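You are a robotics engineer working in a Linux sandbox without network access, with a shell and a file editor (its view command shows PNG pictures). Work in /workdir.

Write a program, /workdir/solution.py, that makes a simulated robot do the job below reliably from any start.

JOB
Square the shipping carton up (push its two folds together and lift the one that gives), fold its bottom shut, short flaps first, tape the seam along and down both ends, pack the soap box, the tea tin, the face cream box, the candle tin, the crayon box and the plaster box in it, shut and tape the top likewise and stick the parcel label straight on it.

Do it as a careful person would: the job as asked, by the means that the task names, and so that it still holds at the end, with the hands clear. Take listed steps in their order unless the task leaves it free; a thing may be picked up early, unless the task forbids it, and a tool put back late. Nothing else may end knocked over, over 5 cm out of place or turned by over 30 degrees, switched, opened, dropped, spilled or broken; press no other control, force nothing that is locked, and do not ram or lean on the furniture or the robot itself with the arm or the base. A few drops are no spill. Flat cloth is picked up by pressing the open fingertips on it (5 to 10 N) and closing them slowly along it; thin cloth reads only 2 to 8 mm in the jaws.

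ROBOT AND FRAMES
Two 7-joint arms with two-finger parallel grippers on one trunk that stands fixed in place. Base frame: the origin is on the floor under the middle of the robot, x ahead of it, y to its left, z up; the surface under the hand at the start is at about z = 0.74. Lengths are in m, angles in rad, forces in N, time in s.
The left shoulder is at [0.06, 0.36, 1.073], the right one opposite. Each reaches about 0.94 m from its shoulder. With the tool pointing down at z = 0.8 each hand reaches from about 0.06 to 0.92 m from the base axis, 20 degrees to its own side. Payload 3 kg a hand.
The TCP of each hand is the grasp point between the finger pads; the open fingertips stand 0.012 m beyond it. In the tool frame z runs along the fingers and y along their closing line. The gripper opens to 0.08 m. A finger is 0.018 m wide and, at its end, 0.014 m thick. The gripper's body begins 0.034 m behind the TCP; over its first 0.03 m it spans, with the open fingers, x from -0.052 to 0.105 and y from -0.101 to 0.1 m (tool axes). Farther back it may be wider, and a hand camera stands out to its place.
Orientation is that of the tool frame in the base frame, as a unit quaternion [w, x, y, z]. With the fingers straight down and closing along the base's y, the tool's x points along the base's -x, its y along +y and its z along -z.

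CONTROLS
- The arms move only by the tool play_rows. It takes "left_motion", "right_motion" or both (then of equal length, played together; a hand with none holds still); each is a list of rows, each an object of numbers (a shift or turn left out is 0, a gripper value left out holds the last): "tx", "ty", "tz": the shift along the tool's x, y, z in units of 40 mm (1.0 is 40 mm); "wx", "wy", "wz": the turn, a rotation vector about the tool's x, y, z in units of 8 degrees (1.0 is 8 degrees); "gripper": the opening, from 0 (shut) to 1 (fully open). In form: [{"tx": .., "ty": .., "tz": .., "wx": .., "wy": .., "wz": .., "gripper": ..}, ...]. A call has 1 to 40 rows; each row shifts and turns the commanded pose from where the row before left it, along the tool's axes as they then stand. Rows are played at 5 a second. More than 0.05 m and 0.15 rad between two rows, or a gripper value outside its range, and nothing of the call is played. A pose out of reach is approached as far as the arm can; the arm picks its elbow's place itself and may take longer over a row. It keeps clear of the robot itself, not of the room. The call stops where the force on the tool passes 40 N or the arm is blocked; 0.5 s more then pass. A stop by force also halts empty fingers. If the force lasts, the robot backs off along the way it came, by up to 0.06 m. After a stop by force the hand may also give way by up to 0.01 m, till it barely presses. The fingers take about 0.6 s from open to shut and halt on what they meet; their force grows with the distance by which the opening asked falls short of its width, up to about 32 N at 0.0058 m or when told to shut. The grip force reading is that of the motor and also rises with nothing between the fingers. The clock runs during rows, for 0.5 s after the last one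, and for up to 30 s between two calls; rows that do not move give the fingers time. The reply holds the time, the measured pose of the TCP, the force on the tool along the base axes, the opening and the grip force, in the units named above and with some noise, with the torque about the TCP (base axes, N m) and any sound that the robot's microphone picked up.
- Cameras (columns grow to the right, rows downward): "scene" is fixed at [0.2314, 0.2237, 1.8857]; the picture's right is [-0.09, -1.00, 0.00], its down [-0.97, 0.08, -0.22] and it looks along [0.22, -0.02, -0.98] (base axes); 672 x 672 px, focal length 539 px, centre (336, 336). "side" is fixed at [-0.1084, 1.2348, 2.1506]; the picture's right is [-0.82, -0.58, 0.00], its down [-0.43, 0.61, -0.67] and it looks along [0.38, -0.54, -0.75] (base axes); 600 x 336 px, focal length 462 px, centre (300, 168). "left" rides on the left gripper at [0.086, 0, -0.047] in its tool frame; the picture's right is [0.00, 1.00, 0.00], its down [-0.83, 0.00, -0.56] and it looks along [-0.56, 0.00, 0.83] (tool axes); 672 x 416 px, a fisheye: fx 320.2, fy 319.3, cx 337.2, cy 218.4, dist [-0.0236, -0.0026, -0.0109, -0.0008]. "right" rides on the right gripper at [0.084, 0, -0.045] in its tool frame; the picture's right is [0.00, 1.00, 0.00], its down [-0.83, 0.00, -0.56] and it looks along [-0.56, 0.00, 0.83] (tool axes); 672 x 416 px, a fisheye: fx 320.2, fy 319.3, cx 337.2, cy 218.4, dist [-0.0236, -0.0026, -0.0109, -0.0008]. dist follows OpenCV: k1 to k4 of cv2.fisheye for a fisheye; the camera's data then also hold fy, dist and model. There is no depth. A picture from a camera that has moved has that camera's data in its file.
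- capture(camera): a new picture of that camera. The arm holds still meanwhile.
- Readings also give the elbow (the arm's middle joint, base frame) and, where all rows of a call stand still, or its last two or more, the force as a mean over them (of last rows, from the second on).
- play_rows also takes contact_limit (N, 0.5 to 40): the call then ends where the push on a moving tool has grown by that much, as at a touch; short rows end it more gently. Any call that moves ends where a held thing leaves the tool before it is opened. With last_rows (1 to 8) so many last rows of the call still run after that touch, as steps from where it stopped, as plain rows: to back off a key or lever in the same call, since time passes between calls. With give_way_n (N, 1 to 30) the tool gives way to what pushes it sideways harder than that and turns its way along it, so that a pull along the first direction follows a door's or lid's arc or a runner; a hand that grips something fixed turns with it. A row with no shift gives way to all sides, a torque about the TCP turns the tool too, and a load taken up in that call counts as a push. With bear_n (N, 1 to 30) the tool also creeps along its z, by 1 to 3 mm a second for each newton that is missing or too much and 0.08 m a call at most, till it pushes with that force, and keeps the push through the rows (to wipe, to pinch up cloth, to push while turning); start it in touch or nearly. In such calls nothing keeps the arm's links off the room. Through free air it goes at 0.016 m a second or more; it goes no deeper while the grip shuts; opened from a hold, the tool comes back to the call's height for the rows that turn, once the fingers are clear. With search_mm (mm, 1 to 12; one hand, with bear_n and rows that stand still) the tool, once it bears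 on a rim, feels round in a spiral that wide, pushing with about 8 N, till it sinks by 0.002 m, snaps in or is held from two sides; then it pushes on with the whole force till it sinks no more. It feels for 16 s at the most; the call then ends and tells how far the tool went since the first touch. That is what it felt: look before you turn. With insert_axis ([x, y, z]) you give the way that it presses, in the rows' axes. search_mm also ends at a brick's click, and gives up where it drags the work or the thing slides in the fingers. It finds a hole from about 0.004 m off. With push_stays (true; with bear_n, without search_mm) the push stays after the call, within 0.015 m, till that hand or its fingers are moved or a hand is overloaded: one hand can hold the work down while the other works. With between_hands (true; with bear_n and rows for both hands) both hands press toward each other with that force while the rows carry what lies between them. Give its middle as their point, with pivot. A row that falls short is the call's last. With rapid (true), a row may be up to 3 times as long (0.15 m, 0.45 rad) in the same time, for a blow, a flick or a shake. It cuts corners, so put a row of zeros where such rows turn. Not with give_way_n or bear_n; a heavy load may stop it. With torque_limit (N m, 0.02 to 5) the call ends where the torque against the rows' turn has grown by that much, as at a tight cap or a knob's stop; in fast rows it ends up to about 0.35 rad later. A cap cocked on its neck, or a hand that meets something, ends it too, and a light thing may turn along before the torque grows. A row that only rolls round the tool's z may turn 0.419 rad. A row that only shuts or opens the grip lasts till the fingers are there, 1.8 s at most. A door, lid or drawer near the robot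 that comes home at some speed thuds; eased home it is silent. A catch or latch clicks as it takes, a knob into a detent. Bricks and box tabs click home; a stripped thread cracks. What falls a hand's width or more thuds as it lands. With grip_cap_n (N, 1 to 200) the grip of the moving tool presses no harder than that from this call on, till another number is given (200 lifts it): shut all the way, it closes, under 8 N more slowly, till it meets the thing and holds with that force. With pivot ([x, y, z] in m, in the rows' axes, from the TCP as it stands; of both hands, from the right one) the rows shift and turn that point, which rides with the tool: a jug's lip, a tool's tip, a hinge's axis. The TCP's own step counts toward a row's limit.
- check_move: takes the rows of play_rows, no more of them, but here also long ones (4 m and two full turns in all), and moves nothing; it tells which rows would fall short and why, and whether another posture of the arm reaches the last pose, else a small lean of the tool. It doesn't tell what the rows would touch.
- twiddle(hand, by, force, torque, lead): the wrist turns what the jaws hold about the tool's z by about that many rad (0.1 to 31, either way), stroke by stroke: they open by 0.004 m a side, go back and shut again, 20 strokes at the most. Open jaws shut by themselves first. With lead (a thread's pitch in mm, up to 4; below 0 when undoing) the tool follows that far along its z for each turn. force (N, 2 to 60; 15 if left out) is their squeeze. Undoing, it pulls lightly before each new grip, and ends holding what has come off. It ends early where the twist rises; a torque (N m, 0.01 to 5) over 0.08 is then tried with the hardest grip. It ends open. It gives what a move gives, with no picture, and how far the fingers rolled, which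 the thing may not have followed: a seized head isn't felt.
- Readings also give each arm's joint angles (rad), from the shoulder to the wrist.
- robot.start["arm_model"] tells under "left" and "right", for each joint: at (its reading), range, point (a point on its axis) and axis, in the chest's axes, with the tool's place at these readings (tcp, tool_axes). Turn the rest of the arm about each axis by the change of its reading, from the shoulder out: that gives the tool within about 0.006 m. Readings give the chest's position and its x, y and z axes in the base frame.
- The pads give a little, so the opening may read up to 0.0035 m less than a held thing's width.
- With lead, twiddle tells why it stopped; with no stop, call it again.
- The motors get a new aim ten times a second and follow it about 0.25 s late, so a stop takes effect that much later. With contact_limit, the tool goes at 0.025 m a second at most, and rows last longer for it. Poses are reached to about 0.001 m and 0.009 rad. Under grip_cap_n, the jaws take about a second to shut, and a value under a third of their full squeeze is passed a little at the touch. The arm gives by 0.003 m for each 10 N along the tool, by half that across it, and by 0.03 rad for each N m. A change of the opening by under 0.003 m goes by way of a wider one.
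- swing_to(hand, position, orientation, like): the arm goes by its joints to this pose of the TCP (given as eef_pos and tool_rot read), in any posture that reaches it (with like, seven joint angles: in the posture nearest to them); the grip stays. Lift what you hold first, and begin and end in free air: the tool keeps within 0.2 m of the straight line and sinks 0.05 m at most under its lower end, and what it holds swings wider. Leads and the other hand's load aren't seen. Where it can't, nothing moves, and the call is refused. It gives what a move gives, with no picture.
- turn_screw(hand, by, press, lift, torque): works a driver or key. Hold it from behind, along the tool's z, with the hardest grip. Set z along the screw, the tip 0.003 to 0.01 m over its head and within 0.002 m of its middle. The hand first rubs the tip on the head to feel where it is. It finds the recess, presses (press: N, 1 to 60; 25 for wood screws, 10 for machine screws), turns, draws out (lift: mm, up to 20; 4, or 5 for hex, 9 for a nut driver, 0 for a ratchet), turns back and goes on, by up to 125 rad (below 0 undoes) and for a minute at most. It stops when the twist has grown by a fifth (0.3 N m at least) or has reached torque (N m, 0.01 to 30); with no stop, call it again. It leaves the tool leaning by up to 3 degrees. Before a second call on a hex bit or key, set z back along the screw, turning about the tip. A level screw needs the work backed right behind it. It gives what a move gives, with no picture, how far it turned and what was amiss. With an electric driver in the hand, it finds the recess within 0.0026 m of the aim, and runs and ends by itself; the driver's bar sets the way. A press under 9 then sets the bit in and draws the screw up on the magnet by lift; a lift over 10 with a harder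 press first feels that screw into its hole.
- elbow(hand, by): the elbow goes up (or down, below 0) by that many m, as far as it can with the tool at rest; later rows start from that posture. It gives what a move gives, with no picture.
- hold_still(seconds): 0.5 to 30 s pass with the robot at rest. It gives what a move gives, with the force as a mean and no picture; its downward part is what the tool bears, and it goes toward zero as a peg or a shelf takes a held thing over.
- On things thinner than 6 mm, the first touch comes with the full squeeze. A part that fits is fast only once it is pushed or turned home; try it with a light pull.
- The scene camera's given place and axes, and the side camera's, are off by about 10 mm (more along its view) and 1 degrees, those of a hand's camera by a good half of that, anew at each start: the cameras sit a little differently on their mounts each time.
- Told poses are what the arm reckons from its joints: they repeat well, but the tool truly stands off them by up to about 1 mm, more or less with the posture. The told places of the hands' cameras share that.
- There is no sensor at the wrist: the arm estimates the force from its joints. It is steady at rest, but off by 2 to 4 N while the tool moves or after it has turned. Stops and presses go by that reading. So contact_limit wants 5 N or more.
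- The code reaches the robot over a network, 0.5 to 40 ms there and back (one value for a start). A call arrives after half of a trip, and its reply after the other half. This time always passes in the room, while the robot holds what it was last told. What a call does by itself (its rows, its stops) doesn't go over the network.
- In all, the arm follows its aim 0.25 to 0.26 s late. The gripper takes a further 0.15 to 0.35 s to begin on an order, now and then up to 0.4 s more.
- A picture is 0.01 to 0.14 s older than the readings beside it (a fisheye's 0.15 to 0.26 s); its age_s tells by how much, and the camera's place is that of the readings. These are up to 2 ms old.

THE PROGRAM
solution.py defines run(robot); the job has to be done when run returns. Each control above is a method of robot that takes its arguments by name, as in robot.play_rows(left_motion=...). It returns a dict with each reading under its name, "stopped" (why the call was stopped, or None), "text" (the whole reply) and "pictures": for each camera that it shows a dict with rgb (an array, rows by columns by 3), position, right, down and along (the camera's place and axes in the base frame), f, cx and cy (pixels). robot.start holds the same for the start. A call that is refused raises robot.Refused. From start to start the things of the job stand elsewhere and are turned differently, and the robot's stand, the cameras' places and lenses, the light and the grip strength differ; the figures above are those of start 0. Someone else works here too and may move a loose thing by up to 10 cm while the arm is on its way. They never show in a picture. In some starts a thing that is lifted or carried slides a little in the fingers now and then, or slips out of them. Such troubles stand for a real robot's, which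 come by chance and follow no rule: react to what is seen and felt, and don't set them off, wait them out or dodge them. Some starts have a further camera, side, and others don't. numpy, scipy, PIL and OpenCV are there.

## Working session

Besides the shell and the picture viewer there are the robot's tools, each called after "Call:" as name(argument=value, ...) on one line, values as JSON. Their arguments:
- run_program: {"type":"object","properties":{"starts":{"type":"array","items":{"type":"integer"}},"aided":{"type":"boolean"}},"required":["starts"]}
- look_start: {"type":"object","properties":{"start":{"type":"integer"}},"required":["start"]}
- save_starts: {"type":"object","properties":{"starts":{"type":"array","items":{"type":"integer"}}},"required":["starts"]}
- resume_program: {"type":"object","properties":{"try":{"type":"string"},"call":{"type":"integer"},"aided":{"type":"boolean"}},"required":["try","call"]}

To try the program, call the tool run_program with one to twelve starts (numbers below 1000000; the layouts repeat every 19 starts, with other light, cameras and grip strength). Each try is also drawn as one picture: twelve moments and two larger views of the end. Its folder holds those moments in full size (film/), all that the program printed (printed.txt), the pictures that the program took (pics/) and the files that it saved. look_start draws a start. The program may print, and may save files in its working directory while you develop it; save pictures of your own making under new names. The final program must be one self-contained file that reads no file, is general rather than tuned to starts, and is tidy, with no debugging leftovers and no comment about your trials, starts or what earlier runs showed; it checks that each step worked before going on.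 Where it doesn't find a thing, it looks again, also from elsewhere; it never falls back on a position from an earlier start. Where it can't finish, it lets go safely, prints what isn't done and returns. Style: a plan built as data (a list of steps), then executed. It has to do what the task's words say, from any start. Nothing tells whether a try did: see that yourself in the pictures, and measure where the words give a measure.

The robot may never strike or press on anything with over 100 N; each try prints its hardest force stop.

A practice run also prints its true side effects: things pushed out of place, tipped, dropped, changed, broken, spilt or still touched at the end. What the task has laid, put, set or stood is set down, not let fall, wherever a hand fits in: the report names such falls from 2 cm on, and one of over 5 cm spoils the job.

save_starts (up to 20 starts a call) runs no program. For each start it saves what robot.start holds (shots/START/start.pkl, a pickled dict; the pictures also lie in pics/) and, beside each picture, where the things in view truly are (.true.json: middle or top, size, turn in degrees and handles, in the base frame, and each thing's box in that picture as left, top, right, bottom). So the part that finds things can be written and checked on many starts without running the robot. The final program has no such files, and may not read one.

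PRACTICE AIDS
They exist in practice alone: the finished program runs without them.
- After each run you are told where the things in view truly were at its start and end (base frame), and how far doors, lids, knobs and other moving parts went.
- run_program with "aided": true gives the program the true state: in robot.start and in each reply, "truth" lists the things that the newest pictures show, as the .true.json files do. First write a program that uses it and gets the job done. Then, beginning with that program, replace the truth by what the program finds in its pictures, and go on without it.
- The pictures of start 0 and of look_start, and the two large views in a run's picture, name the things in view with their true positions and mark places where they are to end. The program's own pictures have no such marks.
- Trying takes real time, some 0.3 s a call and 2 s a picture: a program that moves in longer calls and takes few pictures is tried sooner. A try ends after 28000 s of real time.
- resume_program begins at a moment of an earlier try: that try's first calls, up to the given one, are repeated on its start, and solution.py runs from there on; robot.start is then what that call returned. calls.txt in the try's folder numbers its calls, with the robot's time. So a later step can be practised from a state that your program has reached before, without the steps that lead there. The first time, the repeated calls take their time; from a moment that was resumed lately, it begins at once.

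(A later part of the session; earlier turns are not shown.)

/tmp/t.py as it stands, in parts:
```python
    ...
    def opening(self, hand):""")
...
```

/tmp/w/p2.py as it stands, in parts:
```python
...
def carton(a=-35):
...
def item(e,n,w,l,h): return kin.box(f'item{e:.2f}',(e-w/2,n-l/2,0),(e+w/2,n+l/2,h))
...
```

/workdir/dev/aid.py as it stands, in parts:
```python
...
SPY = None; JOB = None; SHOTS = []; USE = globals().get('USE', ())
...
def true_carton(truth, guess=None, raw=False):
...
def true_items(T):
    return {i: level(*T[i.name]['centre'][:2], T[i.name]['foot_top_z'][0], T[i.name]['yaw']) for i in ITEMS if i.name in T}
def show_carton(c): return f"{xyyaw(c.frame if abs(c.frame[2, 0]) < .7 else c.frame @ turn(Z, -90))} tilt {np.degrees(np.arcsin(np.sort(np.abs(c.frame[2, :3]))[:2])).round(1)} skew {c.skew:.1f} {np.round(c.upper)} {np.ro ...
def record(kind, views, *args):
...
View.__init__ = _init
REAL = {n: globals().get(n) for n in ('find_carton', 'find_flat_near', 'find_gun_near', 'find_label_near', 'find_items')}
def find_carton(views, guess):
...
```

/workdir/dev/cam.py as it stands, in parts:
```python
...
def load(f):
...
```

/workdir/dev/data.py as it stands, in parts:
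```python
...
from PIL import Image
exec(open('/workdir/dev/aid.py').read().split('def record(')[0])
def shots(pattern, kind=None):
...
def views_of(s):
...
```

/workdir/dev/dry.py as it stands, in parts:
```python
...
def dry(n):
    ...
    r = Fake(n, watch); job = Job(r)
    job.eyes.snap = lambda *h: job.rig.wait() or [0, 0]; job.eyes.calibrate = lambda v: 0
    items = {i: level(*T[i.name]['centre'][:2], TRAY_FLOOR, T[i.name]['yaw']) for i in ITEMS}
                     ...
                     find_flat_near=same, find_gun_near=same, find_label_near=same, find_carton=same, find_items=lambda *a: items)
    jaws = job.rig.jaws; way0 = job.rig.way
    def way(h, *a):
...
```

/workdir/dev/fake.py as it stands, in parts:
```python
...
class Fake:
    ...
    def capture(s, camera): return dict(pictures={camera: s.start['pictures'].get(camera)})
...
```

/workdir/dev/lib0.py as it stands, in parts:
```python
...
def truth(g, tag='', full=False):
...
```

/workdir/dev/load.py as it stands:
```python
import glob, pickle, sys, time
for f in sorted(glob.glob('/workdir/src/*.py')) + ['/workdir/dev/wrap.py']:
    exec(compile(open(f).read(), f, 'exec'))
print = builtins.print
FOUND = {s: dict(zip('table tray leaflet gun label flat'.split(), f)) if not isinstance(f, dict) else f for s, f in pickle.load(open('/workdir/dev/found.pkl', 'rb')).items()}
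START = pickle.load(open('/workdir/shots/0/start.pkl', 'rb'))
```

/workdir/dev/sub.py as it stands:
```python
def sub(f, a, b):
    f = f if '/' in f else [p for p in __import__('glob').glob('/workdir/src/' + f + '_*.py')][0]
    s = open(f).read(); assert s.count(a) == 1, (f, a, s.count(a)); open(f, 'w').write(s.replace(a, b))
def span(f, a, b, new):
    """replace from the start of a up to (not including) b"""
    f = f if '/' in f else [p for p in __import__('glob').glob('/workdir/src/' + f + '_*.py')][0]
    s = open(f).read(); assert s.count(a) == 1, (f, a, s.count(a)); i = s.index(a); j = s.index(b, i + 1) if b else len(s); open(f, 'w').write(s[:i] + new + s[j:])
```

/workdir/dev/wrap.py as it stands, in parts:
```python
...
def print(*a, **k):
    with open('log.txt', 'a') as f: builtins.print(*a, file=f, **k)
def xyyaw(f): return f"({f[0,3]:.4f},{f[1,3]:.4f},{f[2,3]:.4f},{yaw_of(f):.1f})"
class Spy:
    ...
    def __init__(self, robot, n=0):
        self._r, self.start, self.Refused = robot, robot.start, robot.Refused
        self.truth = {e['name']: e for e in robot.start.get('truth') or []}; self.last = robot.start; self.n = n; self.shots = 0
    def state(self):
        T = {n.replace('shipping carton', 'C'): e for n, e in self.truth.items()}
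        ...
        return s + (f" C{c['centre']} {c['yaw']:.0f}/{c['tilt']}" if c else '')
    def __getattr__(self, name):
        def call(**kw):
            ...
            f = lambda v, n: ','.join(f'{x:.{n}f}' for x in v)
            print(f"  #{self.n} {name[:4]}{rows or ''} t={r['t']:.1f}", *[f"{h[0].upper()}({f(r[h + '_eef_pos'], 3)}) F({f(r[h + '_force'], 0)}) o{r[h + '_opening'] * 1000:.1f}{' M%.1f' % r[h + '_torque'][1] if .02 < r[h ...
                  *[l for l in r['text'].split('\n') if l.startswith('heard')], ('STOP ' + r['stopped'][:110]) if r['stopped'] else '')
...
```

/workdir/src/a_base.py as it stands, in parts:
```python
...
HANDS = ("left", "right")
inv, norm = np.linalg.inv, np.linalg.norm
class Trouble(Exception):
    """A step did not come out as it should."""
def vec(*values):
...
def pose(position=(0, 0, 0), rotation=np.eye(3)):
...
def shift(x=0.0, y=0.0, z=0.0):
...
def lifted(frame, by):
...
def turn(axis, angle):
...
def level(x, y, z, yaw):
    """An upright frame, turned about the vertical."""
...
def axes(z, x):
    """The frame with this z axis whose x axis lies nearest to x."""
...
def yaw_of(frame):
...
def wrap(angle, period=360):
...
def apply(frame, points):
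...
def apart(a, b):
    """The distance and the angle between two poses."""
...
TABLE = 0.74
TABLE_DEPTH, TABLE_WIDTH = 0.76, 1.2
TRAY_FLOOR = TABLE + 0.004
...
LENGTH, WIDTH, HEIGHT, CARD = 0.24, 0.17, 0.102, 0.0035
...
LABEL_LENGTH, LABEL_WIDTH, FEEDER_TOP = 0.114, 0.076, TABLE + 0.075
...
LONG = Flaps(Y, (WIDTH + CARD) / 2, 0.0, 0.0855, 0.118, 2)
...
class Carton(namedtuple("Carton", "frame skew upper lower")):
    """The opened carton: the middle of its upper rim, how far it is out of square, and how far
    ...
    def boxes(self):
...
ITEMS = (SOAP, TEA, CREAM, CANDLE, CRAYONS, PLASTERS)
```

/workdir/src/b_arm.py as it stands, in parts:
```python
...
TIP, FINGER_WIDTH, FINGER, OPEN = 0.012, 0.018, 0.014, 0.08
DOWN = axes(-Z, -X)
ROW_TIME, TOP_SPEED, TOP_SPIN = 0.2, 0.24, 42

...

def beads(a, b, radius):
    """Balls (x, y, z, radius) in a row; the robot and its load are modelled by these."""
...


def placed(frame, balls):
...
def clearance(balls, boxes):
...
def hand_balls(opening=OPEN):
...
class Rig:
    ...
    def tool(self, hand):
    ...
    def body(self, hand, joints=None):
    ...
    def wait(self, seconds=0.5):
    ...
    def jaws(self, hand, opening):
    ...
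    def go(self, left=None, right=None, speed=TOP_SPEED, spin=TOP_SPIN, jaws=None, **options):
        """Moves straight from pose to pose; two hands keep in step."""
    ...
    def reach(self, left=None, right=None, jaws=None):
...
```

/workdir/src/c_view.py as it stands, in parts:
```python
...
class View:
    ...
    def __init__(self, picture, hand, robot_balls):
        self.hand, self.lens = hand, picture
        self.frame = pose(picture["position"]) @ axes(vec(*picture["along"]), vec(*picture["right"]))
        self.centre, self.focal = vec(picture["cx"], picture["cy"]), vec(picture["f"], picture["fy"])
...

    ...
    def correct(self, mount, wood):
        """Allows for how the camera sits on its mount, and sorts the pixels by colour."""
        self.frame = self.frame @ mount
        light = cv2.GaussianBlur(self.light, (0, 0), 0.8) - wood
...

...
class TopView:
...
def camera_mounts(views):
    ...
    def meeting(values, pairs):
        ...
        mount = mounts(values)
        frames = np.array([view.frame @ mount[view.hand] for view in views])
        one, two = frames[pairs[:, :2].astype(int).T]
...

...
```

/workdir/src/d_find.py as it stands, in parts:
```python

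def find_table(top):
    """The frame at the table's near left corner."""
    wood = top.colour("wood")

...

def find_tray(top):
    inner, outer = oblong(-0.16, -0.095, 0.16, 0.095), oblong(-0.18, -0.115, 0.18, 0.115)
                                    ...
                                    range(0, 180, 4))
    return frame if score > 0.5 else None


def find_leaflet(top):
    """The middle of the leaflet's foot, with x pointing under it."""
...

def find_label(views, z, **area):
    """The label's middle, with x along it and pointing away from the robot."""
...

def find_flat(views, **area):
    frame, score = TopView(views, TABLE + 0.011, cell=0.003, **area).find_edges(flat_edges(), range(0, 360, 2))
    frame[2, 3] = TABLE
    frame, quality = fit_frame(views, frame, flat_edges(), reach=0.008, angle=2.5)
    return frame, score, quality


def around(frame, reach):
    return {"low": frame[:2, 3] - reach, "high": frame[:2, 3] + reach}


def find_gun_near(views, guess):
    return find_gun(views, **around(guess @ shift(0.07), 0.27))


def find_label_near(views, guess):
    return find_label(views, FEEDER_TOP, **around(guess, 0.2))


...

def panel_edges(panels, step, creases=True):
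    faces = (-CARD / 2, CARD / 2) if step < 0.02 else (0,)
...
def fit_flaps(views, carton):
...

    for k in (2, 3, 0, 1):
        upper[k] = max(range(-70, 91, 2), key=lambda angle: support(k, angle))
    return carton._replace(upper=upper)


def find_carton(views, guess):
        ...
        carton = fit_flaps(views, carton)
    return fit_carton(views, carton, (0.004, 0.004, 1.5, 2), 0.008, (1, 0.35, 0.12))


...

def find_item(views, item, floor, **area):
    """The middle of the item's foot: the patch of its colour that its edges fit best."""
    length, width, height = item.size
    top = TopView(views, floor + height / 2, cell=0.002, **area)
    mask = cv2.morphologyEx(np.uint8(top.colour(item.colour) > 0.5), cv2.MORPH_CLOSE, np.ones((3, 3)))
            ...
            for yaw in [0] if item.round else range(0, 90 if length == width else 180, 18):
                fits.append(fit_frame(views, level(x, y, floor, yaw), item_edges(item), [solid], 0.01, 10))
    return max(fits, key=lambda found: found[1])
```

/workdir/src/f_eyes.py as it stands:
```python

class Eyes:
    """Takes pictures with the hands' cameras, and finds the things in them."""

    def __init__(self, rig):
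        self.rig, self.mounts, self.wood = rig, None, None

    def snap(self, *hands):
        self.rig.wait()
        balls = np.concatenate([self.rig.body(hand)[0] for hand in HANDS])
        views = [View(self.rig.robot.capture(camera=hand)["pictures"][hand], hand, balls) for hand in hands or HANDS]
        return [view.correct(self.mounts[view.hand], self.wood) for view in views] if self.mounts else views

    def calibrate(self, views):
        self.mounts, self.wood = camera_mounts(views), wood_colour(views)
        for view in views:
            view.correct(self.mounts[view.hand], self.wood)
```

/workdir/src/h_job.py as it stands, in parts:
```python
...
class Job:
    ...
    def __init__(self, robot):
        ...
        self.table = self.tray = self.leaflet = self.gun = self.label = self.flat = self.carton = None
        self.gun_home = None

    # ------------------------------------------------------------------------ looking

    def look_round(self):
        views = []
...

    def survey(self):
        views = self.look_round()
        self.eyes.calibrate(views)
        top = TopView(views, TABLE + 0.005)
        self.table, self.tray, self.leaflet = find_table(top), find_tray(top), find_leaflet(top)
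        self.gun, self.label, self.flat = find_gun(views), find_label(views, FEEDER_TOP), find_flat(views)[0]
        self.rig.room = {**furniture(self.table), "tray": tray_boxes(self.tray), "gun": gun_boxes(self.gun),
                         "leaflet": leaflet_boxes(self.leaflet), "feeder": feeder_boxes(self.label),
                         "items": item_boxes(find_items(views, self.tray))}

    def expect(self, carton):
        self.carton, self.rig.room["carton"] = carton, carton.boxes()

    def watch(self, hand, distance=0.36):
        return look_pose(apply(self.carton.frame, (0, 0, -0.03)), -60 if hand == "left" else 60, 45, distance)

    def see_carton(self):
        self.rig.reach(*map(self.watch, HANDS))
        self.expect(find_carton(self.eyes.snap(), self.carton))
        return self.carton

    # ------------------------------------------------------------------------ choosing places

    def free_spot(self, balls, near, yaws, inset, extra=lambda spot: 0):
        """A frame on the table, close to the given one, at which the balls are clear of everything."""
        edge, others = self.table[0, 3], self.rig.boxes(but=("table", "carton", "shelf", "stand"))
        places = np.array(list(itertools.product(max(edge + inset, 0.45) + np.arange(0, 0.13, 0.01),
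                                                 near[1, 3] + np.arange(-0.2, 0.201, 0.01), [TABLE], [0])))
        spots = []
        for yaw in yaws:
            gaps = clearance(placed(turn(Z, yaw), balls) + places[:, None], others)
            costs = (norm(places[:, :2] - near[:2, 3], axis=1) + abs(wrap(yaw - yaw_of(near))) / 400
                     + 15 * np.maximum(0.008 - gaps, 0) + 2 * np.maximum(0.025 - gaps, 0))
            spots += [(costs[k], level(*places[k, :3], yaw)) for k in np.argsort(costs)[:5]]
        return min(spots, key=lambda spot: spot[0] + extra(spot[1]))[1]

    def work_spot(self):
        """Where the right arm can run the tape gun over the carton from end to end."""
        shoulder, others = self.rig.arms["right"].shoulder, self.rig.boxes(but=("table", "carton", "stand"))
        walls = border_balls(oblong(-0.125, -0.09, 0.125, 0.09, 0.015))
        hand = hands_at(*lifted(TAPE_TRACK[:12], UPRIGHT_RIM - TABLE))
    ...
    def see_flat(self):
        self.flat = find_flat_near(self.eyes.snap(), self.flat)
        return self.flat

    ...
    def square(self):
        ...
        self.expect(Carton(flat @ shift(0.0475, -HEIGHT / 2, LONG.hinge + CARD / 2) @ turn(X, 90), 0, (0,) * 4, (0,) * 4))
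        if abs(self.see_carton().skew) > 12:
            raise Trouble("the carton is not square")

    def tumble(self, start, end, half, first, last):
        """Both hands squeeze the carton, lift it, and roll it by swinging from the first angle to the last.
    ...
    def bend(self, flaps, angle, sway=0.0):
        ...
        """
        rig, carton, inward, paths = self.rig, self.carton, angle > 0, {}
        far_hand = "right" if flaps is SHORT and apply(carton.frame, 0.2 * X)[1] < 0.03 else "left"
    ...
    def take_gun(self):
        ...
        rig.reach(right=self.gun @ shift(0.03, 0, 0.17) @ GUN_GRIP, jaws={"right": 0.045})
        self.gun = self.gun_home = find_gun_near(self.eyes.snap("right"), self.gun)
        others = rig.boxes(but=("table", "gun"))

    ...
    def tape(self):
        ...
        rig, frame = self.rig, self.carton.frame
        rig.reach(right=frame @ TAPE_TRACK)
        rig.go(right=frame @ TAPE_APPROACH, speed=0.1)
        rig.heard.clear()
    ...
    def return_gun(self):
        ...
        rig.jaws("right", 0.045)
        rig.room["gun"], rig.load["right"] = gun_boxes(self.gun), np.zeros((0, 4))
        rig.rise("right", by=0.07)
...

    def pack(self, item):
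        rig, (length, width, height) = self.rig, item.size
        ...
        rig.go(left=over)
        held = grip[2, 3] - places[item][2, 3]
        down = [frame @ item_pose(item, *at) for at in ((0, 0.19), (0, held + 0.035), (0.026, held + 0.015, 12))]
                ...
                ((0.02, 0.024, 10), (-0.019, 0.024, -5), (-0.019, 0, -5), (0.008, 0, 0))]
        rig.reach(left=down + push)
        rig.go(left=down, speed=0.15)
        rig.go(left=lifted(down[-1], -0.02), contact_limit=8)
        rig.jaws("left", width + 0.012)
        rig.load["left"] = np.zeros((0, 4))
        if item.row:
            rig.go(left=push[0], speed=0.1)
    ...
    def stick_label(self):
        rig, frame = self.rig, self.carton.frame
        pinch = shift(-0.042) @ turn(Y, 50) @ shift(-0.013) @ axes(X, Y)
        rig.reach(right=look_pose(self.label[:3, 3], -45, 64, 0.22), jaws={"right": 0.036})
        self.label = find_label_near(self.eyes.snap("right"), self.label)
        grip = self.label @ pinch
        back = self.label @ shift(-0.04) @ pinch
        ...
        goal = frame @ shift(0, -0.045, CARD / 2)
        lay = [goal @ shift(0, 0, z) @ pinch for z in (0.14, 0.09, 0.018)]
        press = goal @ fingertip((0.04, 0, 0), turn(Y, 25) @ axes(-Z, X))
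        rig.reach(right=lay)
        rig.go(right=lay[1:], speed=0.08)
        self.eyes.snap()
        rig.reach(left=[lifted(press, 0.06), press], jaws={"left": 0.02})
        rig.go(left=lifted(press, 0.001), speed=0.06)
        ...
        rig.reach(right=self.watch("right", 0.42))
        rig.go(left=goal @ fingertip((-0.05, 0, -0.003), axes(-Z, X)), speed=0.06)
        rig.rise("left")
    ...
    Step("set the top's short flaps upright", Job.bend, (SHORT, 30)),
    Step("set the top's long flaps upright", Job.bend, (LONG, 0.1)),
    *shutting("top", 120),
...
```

View /workdir/pics/m.png

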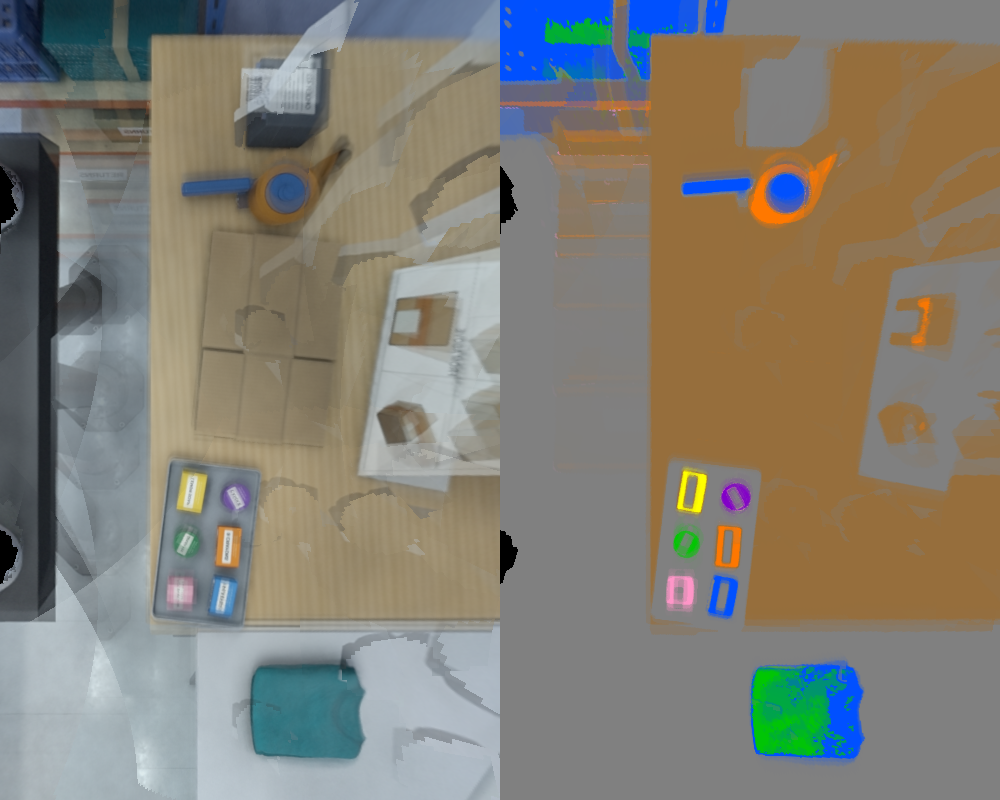

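```bash
cd /workdir && python3 - <<'E'
exec(open('/workdir/dev/sub.py').read())
# ---- finders
span('d','def find_tray(','def find_leaflet(','''def find_tray(views, items):
    middle = pose(np.mean([place[:3, 3] for place in items], axis=0))
    inner, outer = oblong(-0.16, -0.095, 0.16, 0.095), oblong(-0.18, -0.115, 0.18, 0.115)
    frame, score = TopView(views, TRAY_FLOOR, **around(middle, 0.22)).find_patches(
        [("wood", -3, inner), ("wood", 2, outer), ("grey", 0.5, inner), *((item.colour, 4, inner) for item in ITEMS)],
        range(0, 180, 4))
    return frame if score > 0.5 else None


''')
span('d','def find_flat(','def panel_edges(','''def find_flat(views, **area):
    frame = TopView(views, TABLE + 0.011, cell=0.003, **area).find_edges(flat_edges(), range(0, 360, 2))[0]
    frame[2, 3] = TABLE
    frame, quality = fit_frame(views, frame, flat_edges(), reach=0.008, angle=2.5)
    return frame if quality > 0.2 else None


''')
sub('d','''

def find_table(top):''','''

def around(frame, reach):
    return {"low": frame[:2, 3] - reach, "high": frame[:2, 3] + reach}


def table_area(table):
    return {"low": apply(table, (-0.03, -TABLE_WIDTH, 0))[:2], "high": apply(table, (TABLE_DEPTH, 0.02, 0))[:2]}


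def find_table(top):''')
sub('d','''    return fit_carton(views, carton, (0.004, 0.004, 1.5, 2), 0.008, (1, 0.35, 0.12))
''','''    carton, quality = fit_carton(views, carton, (0.004, 0.004, 1.5, 2), 0.008, (1, 0.35, 0.12))
    return carton if quality > 0.33 else None
''')
sub('d','''    for k in (2, 3, 0, 1):
        upper[k] = max(range(-70, 91, 2), key=lambda angle: support(k, angle))
''','''    for k in (2, 3, 0, 1):
        if k < 2 and min(upper[2:]) > 70:
            return carton._replace(upper=(90,) * 4)
        upper[k] = max(range(-70, 91, 2), key=lambda angle: support(k, angle))
''')
sub('d','def find_item(views, item, floor, **area):','def find_item(item, views, **area):')
sub('d','TopView(views, floor + height / 2','TopView(views, TRAY_FLOOR + height / 2')
sub('d','level(x, y, floor, yaw)','level(x, y, TRAY_FLOOR, yaw)')
sub('d','    return max(fits, key=lambda found: found[1])\n','    return max(fits, key=lambda found: found[1])[0]\n')
# ---- job
sub('h','''        self.gun_home = None
''','''        self.gun_home, self.items, self.put_down = None, {}, None
''')
span('h','    def look_round(self):','    def expect(self','''    def survey(self):
        """Looks over the table, and again from elsewhere while something is missing."""
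        views = []
        for aside in ((0, 0, 0), (0.03, 0.07, -0.03), (-0.04, -0.04, 0.05)):
            for stations in ROUND:
                self.rig.reach(*(pose(vec(x, y, z) + aside) @ turn(X, roll) @ turn(Z, yaw) @ turn(Y, pitch) @ DOWN
                                 for x, y, z, yaw, pitch, roll in stations))
                views += self.eyes.take()
            missing = self.take_stock(self.eyes.calibrate(views))
            if not missing:
                return
        raise Trouble("not found: " + ", ".join(missing))

    def take_stock(self, views):
        """Finds everything in these views; returns the names of what is not there."""
        top = TopView(views, TABLE + 0.005)
        self.table, self.leaflet = find_table(top), find_leaflet(top)
        area = table_area(self.table)
        self.flat, self.gun, self.label = (find(views, **area) for find in (find_flat, find_gun, find_label))
        self.items = {item: find_item(item, views, **area) for item in ITEMS}
        things = {"leaflet": self.leaflet, "carton": self.flat, "tape gun": self.gun, "label": self.label,
                  **{item.name: place for item, place in self.items.items()}}
        missing = [name for name, place in things.items() if place is None]
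        if not missing:
            self.tray = find_tray(views, self.items.values())
            self.rig.room = {**furniture(self.table), "tray": tray_boxes(self.tray), "gun": gun_boxes(self.gun),
                             "leaflet": leaflet_boxes(self.leaflet), "feeder": feeder_boxes(self.label),
                             "items": item_boxes(self.items)}
        return missing

    def locate(self, name, find, near, *hands):
        """Finds a thing from where these hands are or, failing that, from elsewhere."""
        found = find(self.eyes.snap(*hands))
        for bearing, slope in ((45, 60), (75, 50), (30, 40)):
            if found is None:
                for hand in hands:
                    self.rig.reach(**{hand: look_pose(near[:3, 3], -own_side(hand) * bearing, slope, 0.42)})
                found = find(self.eyes.snap(*hands))
        if found is None:
            raise Trouble(f"the {name} is not to be seen")
        return found

''')
span('h','    def see_carton(self):','    # ---','''    def locate_carton(self, *hands):
        self.expect(self.locate("carton", lambda views: find_carton(views, self.carton), self.carton.frame, *hands))
        return self.carton

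    def see_carton(self):
        self.rig.reach(*map(self.watch, HANDS))
        return self.locate_carton(*HANDS)

    def let_go(self):
        """After a trouble: puts down what is held and takes the hands clear."""
        put_down, self.put_down = self.put_down, None
        if put_down:
            put_down()
        self.rig.load = dict.fromkeys(HANDS, NO_BALLS)
        for hand in HANDS:
            self.rig.jaws(hand, self.rig.opening(hand) + 0.01)
            self.rig.rise(hand, by=np.clip(TABLE + 0.31 - self.rig.aim[hand][2, 3], 0, 0.22), speed=0.1)

''')
sub('h','''        self.flat = find_flat_near(self.eyes.snap(), self.flat)
''','''        middle = self.flat @ shift(WIDTH / 2)
        self.flat = self.locate("flat carton", lambda views: find_flat(views, **around(middle, 0.36)), middle, *HANDS)
''')
sub('h','''        self.expect(find_carton(self.eyes.snap(), self.carton))

    # ------------------------------------------------------------------------ taping''','''        if min(self.locate_carton("right").upper) < 90:
            raise Trouble("a long flap is still open")

    # ------------------------------------------------------------------------ taping''')
sub('h','''        self.gun = self.gun_home = find_gun_near(self.eyes.snap("right"), self.gun)
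''','''        self.gun = self.gun_home = self.locate(
            "tape gun", lambda views: find_gun(views, **table_area(self.table)), self.gun, "right")
''')
span('h','    def pack(self, item):','        held = grip[2, 3]','''    def best_grip(self, item):
        """The grip on the item that suits the arm and keeps clear of its neighbours, with a pose above it."""
        rig = self.rig
        rig.room["items"] = item_boxes({each: place for each, place in self.items.items() if each is not item})
        others, hand = rig.boxes(but=("tray", "table")), hand_balls(item.size[1] + 0.014)
        choices = list(self.grips(item, self.items[item]))
        costs = [lean / 150 + 20 * max(0.002 - clearance(placed(grip, hand), others), 0) for lean, grip in choices]
        return rig.easiest("left", [[lifted(grip, 0.09), grip] for _, grip in choices], costs)

    def pack(self, item):
        rig, (length, width, height) = self.rig, item.size
        rig.reach(self.best_grip(item), self.watch("right", 0.46), jaws={"left": width + 0.014})
        place = self.items[item] = self.locate(
            item.name, lambda views: find_item(item, views, **table_area(self.table)), self.items[item], "left")
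        over, grip = self.best_grip(item)
        rig.reach(left=[over, grip])
        rig.go(left=grip, speed=0.1)
        if abs(rig.jaws("left", 0) - width) > 0.006:
            raise Trouble(f"the {item.name} is not in the hand")
        spare = (length - width) / 2
        rig.load["left"] = placed(inv(grip) @ place, np.array(beads((-spare, 0, height / 2), (spare, 0, height / 2), 0.03)))
        rig.go(left=over)
        rig.reach(left=[self.carton.frame @ item_pose(item, *at) for at in ((0, 0.19), (0.026, 0.04, 12), (-0.019, 0.04, -5))])
        frame = self.locate_carton("right").frame
''')
sub('h','places[item][2, 3]','place[2, 3]')
sub('h','''        rig.reach(left=down + push)
''','')
sub('h','''        rig.load["left"] = np.zeros((0, 4))
''','''        rig.load["left"] = NO_BALLS
        del self.items[item]
''')
sub('h','shift(-0.042) @ turn(Y, 50)','shift(-0.042, 0, 0.003) @ turn(Y, 50)')
sub('h','''        self.label = find_label_near(self.eyes.snap("right"), self.label)
''','''        self.label = self.locate("label", lambda views: find_label(views, **around(self.label, 0.2)), self.label, "right")
''')
sub('d','def find_label(views, z, **area):','def find_label(views, z=FEEDER_TOP, **area):')
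sub('h','for z in (0.14, 0.09, 0.018)','for z in (0.14, 0.09, 0.016)')
span('h','''        rig.go(left=goal @ fingertip((-0.05''','''        self.see_carton()


Step''','''        for y in (0, -0.025, 0.025):
            spot = goal @ fingertip((0, y, 0), axes(-Z, Y))
            rig.rise("left", by=0.015, jaws={"left": 0})
            rig.reach(left=[lifted(spot, 0.015), spot])
            rig.go(left=lifted(spot, -0.002), speed=0.025)
            rig.jaws("left", OPEN)
        rig.rise("left")
''')
sub('b','''def beads(''','''def own_side(hand):
    return 1 if hand == "left" else -1


def beads(''')
sub('b','''ROW_TIME, TOP_SPEED''','''NO_BALLS = np.zeros((0, 4))
ROW_TIME, TOP_SPEED''')
import re
for f in ('b_arm','h_job'):
    p=f'src/{f}.py'; s=open(p).read().replace('np.zeros((0, 4))','NO_BALLS').replace('NO_BALLS = NO_BALLS','NO_BALLS = np.zeros((0, 4))'); open(p,'w').write(s)
sub('d',"    return frame if score > 0.5 else None\n\n\ndef find_leaflet","    return frame\n\n\ndef find_leaflet")
sub('d',"frame, score = TopView(views, TRAY_FLOOR, **around","frame, _ = TopView(views, TRAY_FLOOR, **around")
open('src/f_eyes.py','w').write('''

class Eyes:
    """Takes pictures with the hands' cameras."""

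    def __init__(self, rig):
        self.rig, self.mounts, self.wood = rig, None, None

    def take(self, hands=HANDS):
        self.rig.wait()
        balls = np.concatenate([self.rig.body(hand)[0] for hand in HANDS])
        return [View(self.rig.robot.capture(camera=hand)["pictures"][hand], hand, balls) for hand in hands]

    def corrected(self, views):
        return [view.correct(self.mounts[view.hand], self.wood) for view in views]

    def calibrate(self, views):
        self.mounts, self.wood = camera_mounts(views), wood_colour(views)
        return self.corrected(views)

    def snap(self, *hands):
        return self.corrected(self.take(hands or HANDS))
''')
sub('c','''        self.frame = pose(picture["position"])''','''        self.told = self.frame = pose(picture["position"])''')
sub('c','self.frame = self.frame @ mount','self.frame = self.told @ mount')
sub('c','view.frame @ mount[view.hand]','view.told @ mount[view.hand]')
E
grep -n "eyes.snap\|find_.*_near\|find_items" src/*.py
```

```text
src/h_job.py:65:        found = find(self.eyes.snap(*hands))
src/h_job.py:70:                found = find(self.eyes.snap(*hands))
src/h_job.py:468:        self.eyes.snap()
```

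```bash
cd /workdir && python3 - <<'E'
exec(open('/workdir/dev/sub.py').read())
span('/workdir/dev/aid.py','REAL = {',None,'''REAL = {n: globals().get(n) for n in ('find_carton', 'find_flat', 'find_gun', 'find_label', 'find_item')}
def find_carton(views, guess):
    seen = REAL['find_carton'](views, guess)
    try:
        c = true_carton(SPY.truth)
        if np.trace(c.frame[:3, :2].T @ guess.frame[:3, :2]) < 0: c = Carton(c.frame @ turn(Z, 180), c.skew, *[[a[k] for k in (1, 0, 3, 2)] for a in c[2:]])
    except Exception: c = None
    record('carton', views, guess, c or guess)
    if seen is None: print('CARTON NOT SEEN; guess', show_carton(guess), 'truth', c and show_carton(c))
    else: print('CARTON', show_carton(seen), 'moved %.0f %.0f' % (apart(seen.frame, guess.frame) * vec(1000, 1)).tolist().__iter__().__reduce__()[1][0].__class__((apart(seen.frame, guess.frame) * vec(1000, 1))).__len__() if 0 else 'moved', (apart(seen.frame, guess.frame) * vec(1000, 1)).round(), *(['err', ((seen.frame - c.frame)[:2, 3] * 1000).round(), round(apart(seen.frame, c.frame)[1]), round(seen.skew - c.skew), round(np.abs(np.subtract(seen.upper, c.upper)).max())] if c else []))
    return seen
def compare(kind, true, views, *a, **k):
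    try: f = true(SPY.truth)
    except Exception: f = None
    seen = REAL['find_' + kind](*a, views, **k); record(kind, views, k, *a)
    print(kind.upper(), *[i.name[:4] for i in a], seen is not None and xyyaw(seen), *([] if f is None else ['truth', xyyaw(f)] if seen is None else ['err', ((seen - f)[:2, 3] * 1000).round(), round(wrap(yaw_of(seen) - yaw_of(f), 90))])); return seen
def find_flat(views, **k): return compare('flat', true_flat, views, **k)
def find_gun(views, **k): return compare('gun', true_gun, views, **k)
def find_label(views, **k): return compare('label', true_label, views, **k)
def find_item(item, views, **k): return compare('item', lambda T: true_items(T)[item], views, item, **k)
''')
s=open('/workdir/dev/aid.py').read()
i=s.index("'moved %.0f %.0f'"); j=s.index("'moved', (apart")
s=s[:i]+s[j:]
s=s.replace(''' tilt {np.degrees(np.arcsin(np.sort(np.abs(c.frame[2, :3]))[:2])).round(1)} skew {c.skew:.1f} {np.round(c.upper)} {np.round(c.lower)}"''',''' sk {c.skew:.0f} {np.int32(np.round(c.upper))}"''')
open('/workdir/dev/aid.py','w').write(s)
span('/workdir/dev/wrap.py','    def state(self):','    def __getattr__','''    def state(self, r):
        T = {n.replace('shipping carton', 'C'): e for n, e in self.truth.items()}; new = {}
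        for n, e in sorted(T.items()):
            if 'now' in e and n not in ('C back wall', 'C right wall'): new[''.join(w[0] for w in n.split()[1:])] = (vec(e['now']), 1.5)
        if 'C' in T: new['C'] = (vec(*vec(*T['C']['centre']) * 1000, T['C']['yaw'], T['C']['tilt']), 1.5)
        for n, e in T.items():
            if n[0] != 'C' and 'centre' in e:
                p = vec(*e.get('handles', [e['centre']])[0]); held = False
                for h in HANDS:
                    w, x, y, z = r[h + '_tool_rot']; R = Rotation.from_quat([x, y, z, w]).inv(); d = R.apply(p - r[h + '_eef_pos'])
                    if norm(d) < .075 and r[h + '_gripper_force'] > 12: new[n[:6] + '@' + h[0]] = (np.r_[d * 1000, R.apply(vec(*e['centre']) - r[h + '_eef_pos'])[1:] * 1000 if 'gun' in n else []], 2.5); held = True
                if not held: new[n[:6]] = (vec(*p * 1000, e['yaw'], e['tilt']), 2.5)
        out = []
        for k, (v, tol) in new.items():
            if k not in self.was and '@' not in k and k != 'C': self.was[k] = v
            elif k not in self.was or np.abs(self.was[k] - v).max() > tol: self.was[k] = v; out.append(k.replace(' ', '') + '=' + ','.join(f'{x:.0f}' for x in v))
        return ' '.join(out)
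''')
sub('/workdir/dev/wrap.py','self.state(),','self.state(r),')
sub('/workdir/dev/wrap.py','self.shots = 0','self.shots = 0; self.was = {}')
sub('/workdir/dev/wrap.py','''def xyyaw(f): return f"({f[0,3]:.4f},{f[1,3]:.4f},{f[2,3]:.4f},{yaw_of(f):.1f})"''','''def xyyaw(f): return f"({f[0,3]:.3f},{f[1,3]:.3f},{yaw_of(f):.0f})"''')
sub('h','''        rig.reach(right=frame @ TAPE_TRACK)
''','''        self.eyes.snap("right")
        rig.reach(right=frame @ TAPE_TRACK)
        find_gun_held(self.eyes.snap("right"), rig.tool("right"))
''')
sub('h','''        self.eyes.snap("right")
        rig.reach(right=frame''','''        find_gun_held(self.eyes.snap("right"), rig.tool("right"))
        rig.reach(right=frame''')
sub('h','''        rig.go(right=lay[1:], speed=0.08)
        self.eyes.snap()
''','''        find_label_held(self.eyes.snap(), rig.tool("right"))
        rig.go(right=lay[1:], speed=0.08)
''')
open('/workdir/dev/aid.py','a').write('''def find_gun_held(views, tool): record('held', views, tool)
def find_label_held(views, tool): record('heldlabel', views, tool)
''')
# dry
span('/workdir/dev/dry.py',"    job.eyes.snap = lambda","    jaws = job.rig.jaws","""    job.eyes.take = lambda *h: job.rig.wait() or [0, 0]; job.eyes.calibrate = job.eyes.corrected = lambda v: v
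    items = {i: level(*T[i.name]['centre'][:2], TRAY_FLOOR, 0 if i.round else T[i.name]['yaw']) for i in ITEMS}
    globals().update(TopView=lambda *a: 0, find_carton=lambda v, g: g, find_item=lambda i, *a, **k: items[i], find_gun_held=lambda *a: GUN_GRIP @ turn(Y, -3), find_label_held=lambda *a: 0,
                     **{'find_' + n: lambda *a, n=n, **k: f[n] for n in f})
""")
E
dev/dryall 12 2; ./build dev/wrap.py dev/aid.py dev/exe.py
cat > /tmp/v8.py <<'E'
exec(open('/workdir/dev/data.py').read())
from fake import Fake
for s in shots(sys.argv[1],'items'):
    if len(s['views'])<5: continue
    V=views_of(s); job=Job(Fake(0)); t=time.time(); print(s['name'],job.take_stock(V), xyyaw(job.tray),xyyaw(job.flat),xyyaw(job.gun),xyyaw(job.label),fit_frame(V,job.flat,flat_edges())[1],time.time()-t)
E
cd dev; python3 /tmp/v8.py '046*' 2>&1 | tail; 
```

```text
12 2 square the carton up t=34 swings=0 cpu=2.3 {'r gun': (-0.007, 7, 177)}  (0.516,0.110,-93)
Traceback (most recent call last):
  File "/workdir/dev/dry.py", line 49, in <module>
    for n in [int(a) for a in sys.argv[1:] if a[0] != '-']: job = dry(n)
                                                                  ~~~^^^
  File "/workdir/dev/dry.py", line 41, in dry
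    try: step.action(job, *step.arguments); msg = ''
         ~~~~~~~~~~~^^^^^^^^^^^^^^^^^^^^^^
  File "/workdir/src/h_job.py", line 274, in bend
    for a in np.linspace(upper[k], angle, 31 if sway else abs(angle) // 12 + 4)]
             ~~~~~~~~~~~^^^^^^^^^^^^^^^^^^^^^^^^^^^^^^^^^^^^^^^^^^^^^^^^^^^^^^^
TypeError: 'float' object cannot be interpreted as an integer
2 2 square the carton up t=33 swings=0 cpu=0.2 {'r gun': (-0.023, 7, 177)}  (0.585,-0.040,-85)
2 6 fold the bottom's long flaps t=22 swings=0 cpu=2.7 {'arms': (-0.003, 'r4-7', 305)}  (0.562,0.004,-11)
Traceback (most recent call last):
  File "/workdir/dev/dry.py", line 49, in <module>
    for n in [int(a) for a in sys.argv[1:] if a[0] != '-']: job = dry(n)
                                                                  ~~~^^^
  File "/workdir/dev/dry.py", line 41, in dry
    try: step.action(job, *step.arguments); msg = ''
         ~~~~~~~~~~~^^^^^^^^^^^^^^^^^^^^^^
  File "/workdir/src/h_job.py", line 274, in bend
    for a in np.linspace(upper[k], angle, 31 if sway else abs(angle) // 12 + 4)]
             ~~~~~~~~~~~^^^^^^^^^^^^^^^^^^^^^^^^^^^^^^^^^^^^^^^^^^^^^^^^^^^^^^^
TypeError: 'float' object cannot be interpreted as an integer
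1855 solution.py
Traceback (most recent call last):
  File "/tmp/v8.py", line 2, in <module>
    from fake import Fake
ModuleNotFoundError: No module named 'fake'
```

```bash
cd /workdir && python3 - <<'E'
exec(open('/workdir/dev/sub.py').read())
sub('h','angle > 0, {}','angle >= 0, {}')
sub('h','(LONG, 0.1)','(LONG, 0)')
sub('/workdir/dev/dry.py',"lambda *a, n=n, **k: f[n] for","lambda *a, n=n, **k: f[n] if getattr(job, n) is None else getattr(job, n) for")
E
dev/dryall 12 2; ./build dev/wrap.py dev/aid.py dev/exe.py; PYTHONPATH=dev python3 /tmp/v8.py '046*' 2>&1 | tail
```

```text
12 total t=551 swings=12 calls=329 edge 0.4 work (0.509,0.089,-2)
2 6 fold the bottom's long flaps t=22 swings=0 cpu=2.8 {'arms': (-0.003, 'r4-7', 305)}  (0.562,0.004,-11)
2 total t=524 swings=7 calls=319 edge 0.4 work (0.562,0.004,-11)
1855 solution.py
Traceback (most recent call last):
  File "/tmp/v8.py", line 1, in <module>
    exec(open('/workdir/dev/data.py').read())
    ~~~~^^^^^^^^^^^^^^^^^^^^^^^^^^^^^^^^^^^^^
  File "<string>", line 2, in <module>
  File "<string>", line 3, in <module>
  File "/workdir/src/a_base.py", line 11, in <module>
    import cv2
ModuleNotFoundError: No module named 'cv2'
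```

```bash
cd /workdir && sed -i 's/^from fake import Fake/sys.path.insert(0,"dev"); from fake import Fake/' /tmp/v8.py && python3 /tmp/v8.py '046*' 2>&1 | tail; python3 /tmp/v8.py '036_start18' 2>&1 | tail -3
```

```text
046_0:0 step 0 [] (0.647,0.564,4) (0.476,0.236,-110) (0.380,-0.187,3) (0.478,-0.322,-16) 0.4384901211940738 11.052647113800049
046_12:0 step 0 [] (0.754,0.442,168) (0.575,0.154,-93) (0.491,-0.204,-8) (0.640,-0.368,-11) 0.373151401364008 10.017553091049194
046_2:0 step 0 [] (0.517,0.337,96) (0.636,0.012,-84) (0.523,-0.373,-4) (0.625,-0.526,2) 0.4210867594442159 9.970253229141235
046_8:0 step 0 [] (0.561,0.452,12) (0.514,0.140,-85) (0.454,-0.236,2) (0.590,-0.379,5) 0.38380377210404143 10.859931707382202
036_18:0 step 0 [] (0.566,0.539,164) (0.374,0.269,-3) (0.352,-0.178,3) (0.475,-0.378,4) 0.43961778214451463 10.594558000564575
```

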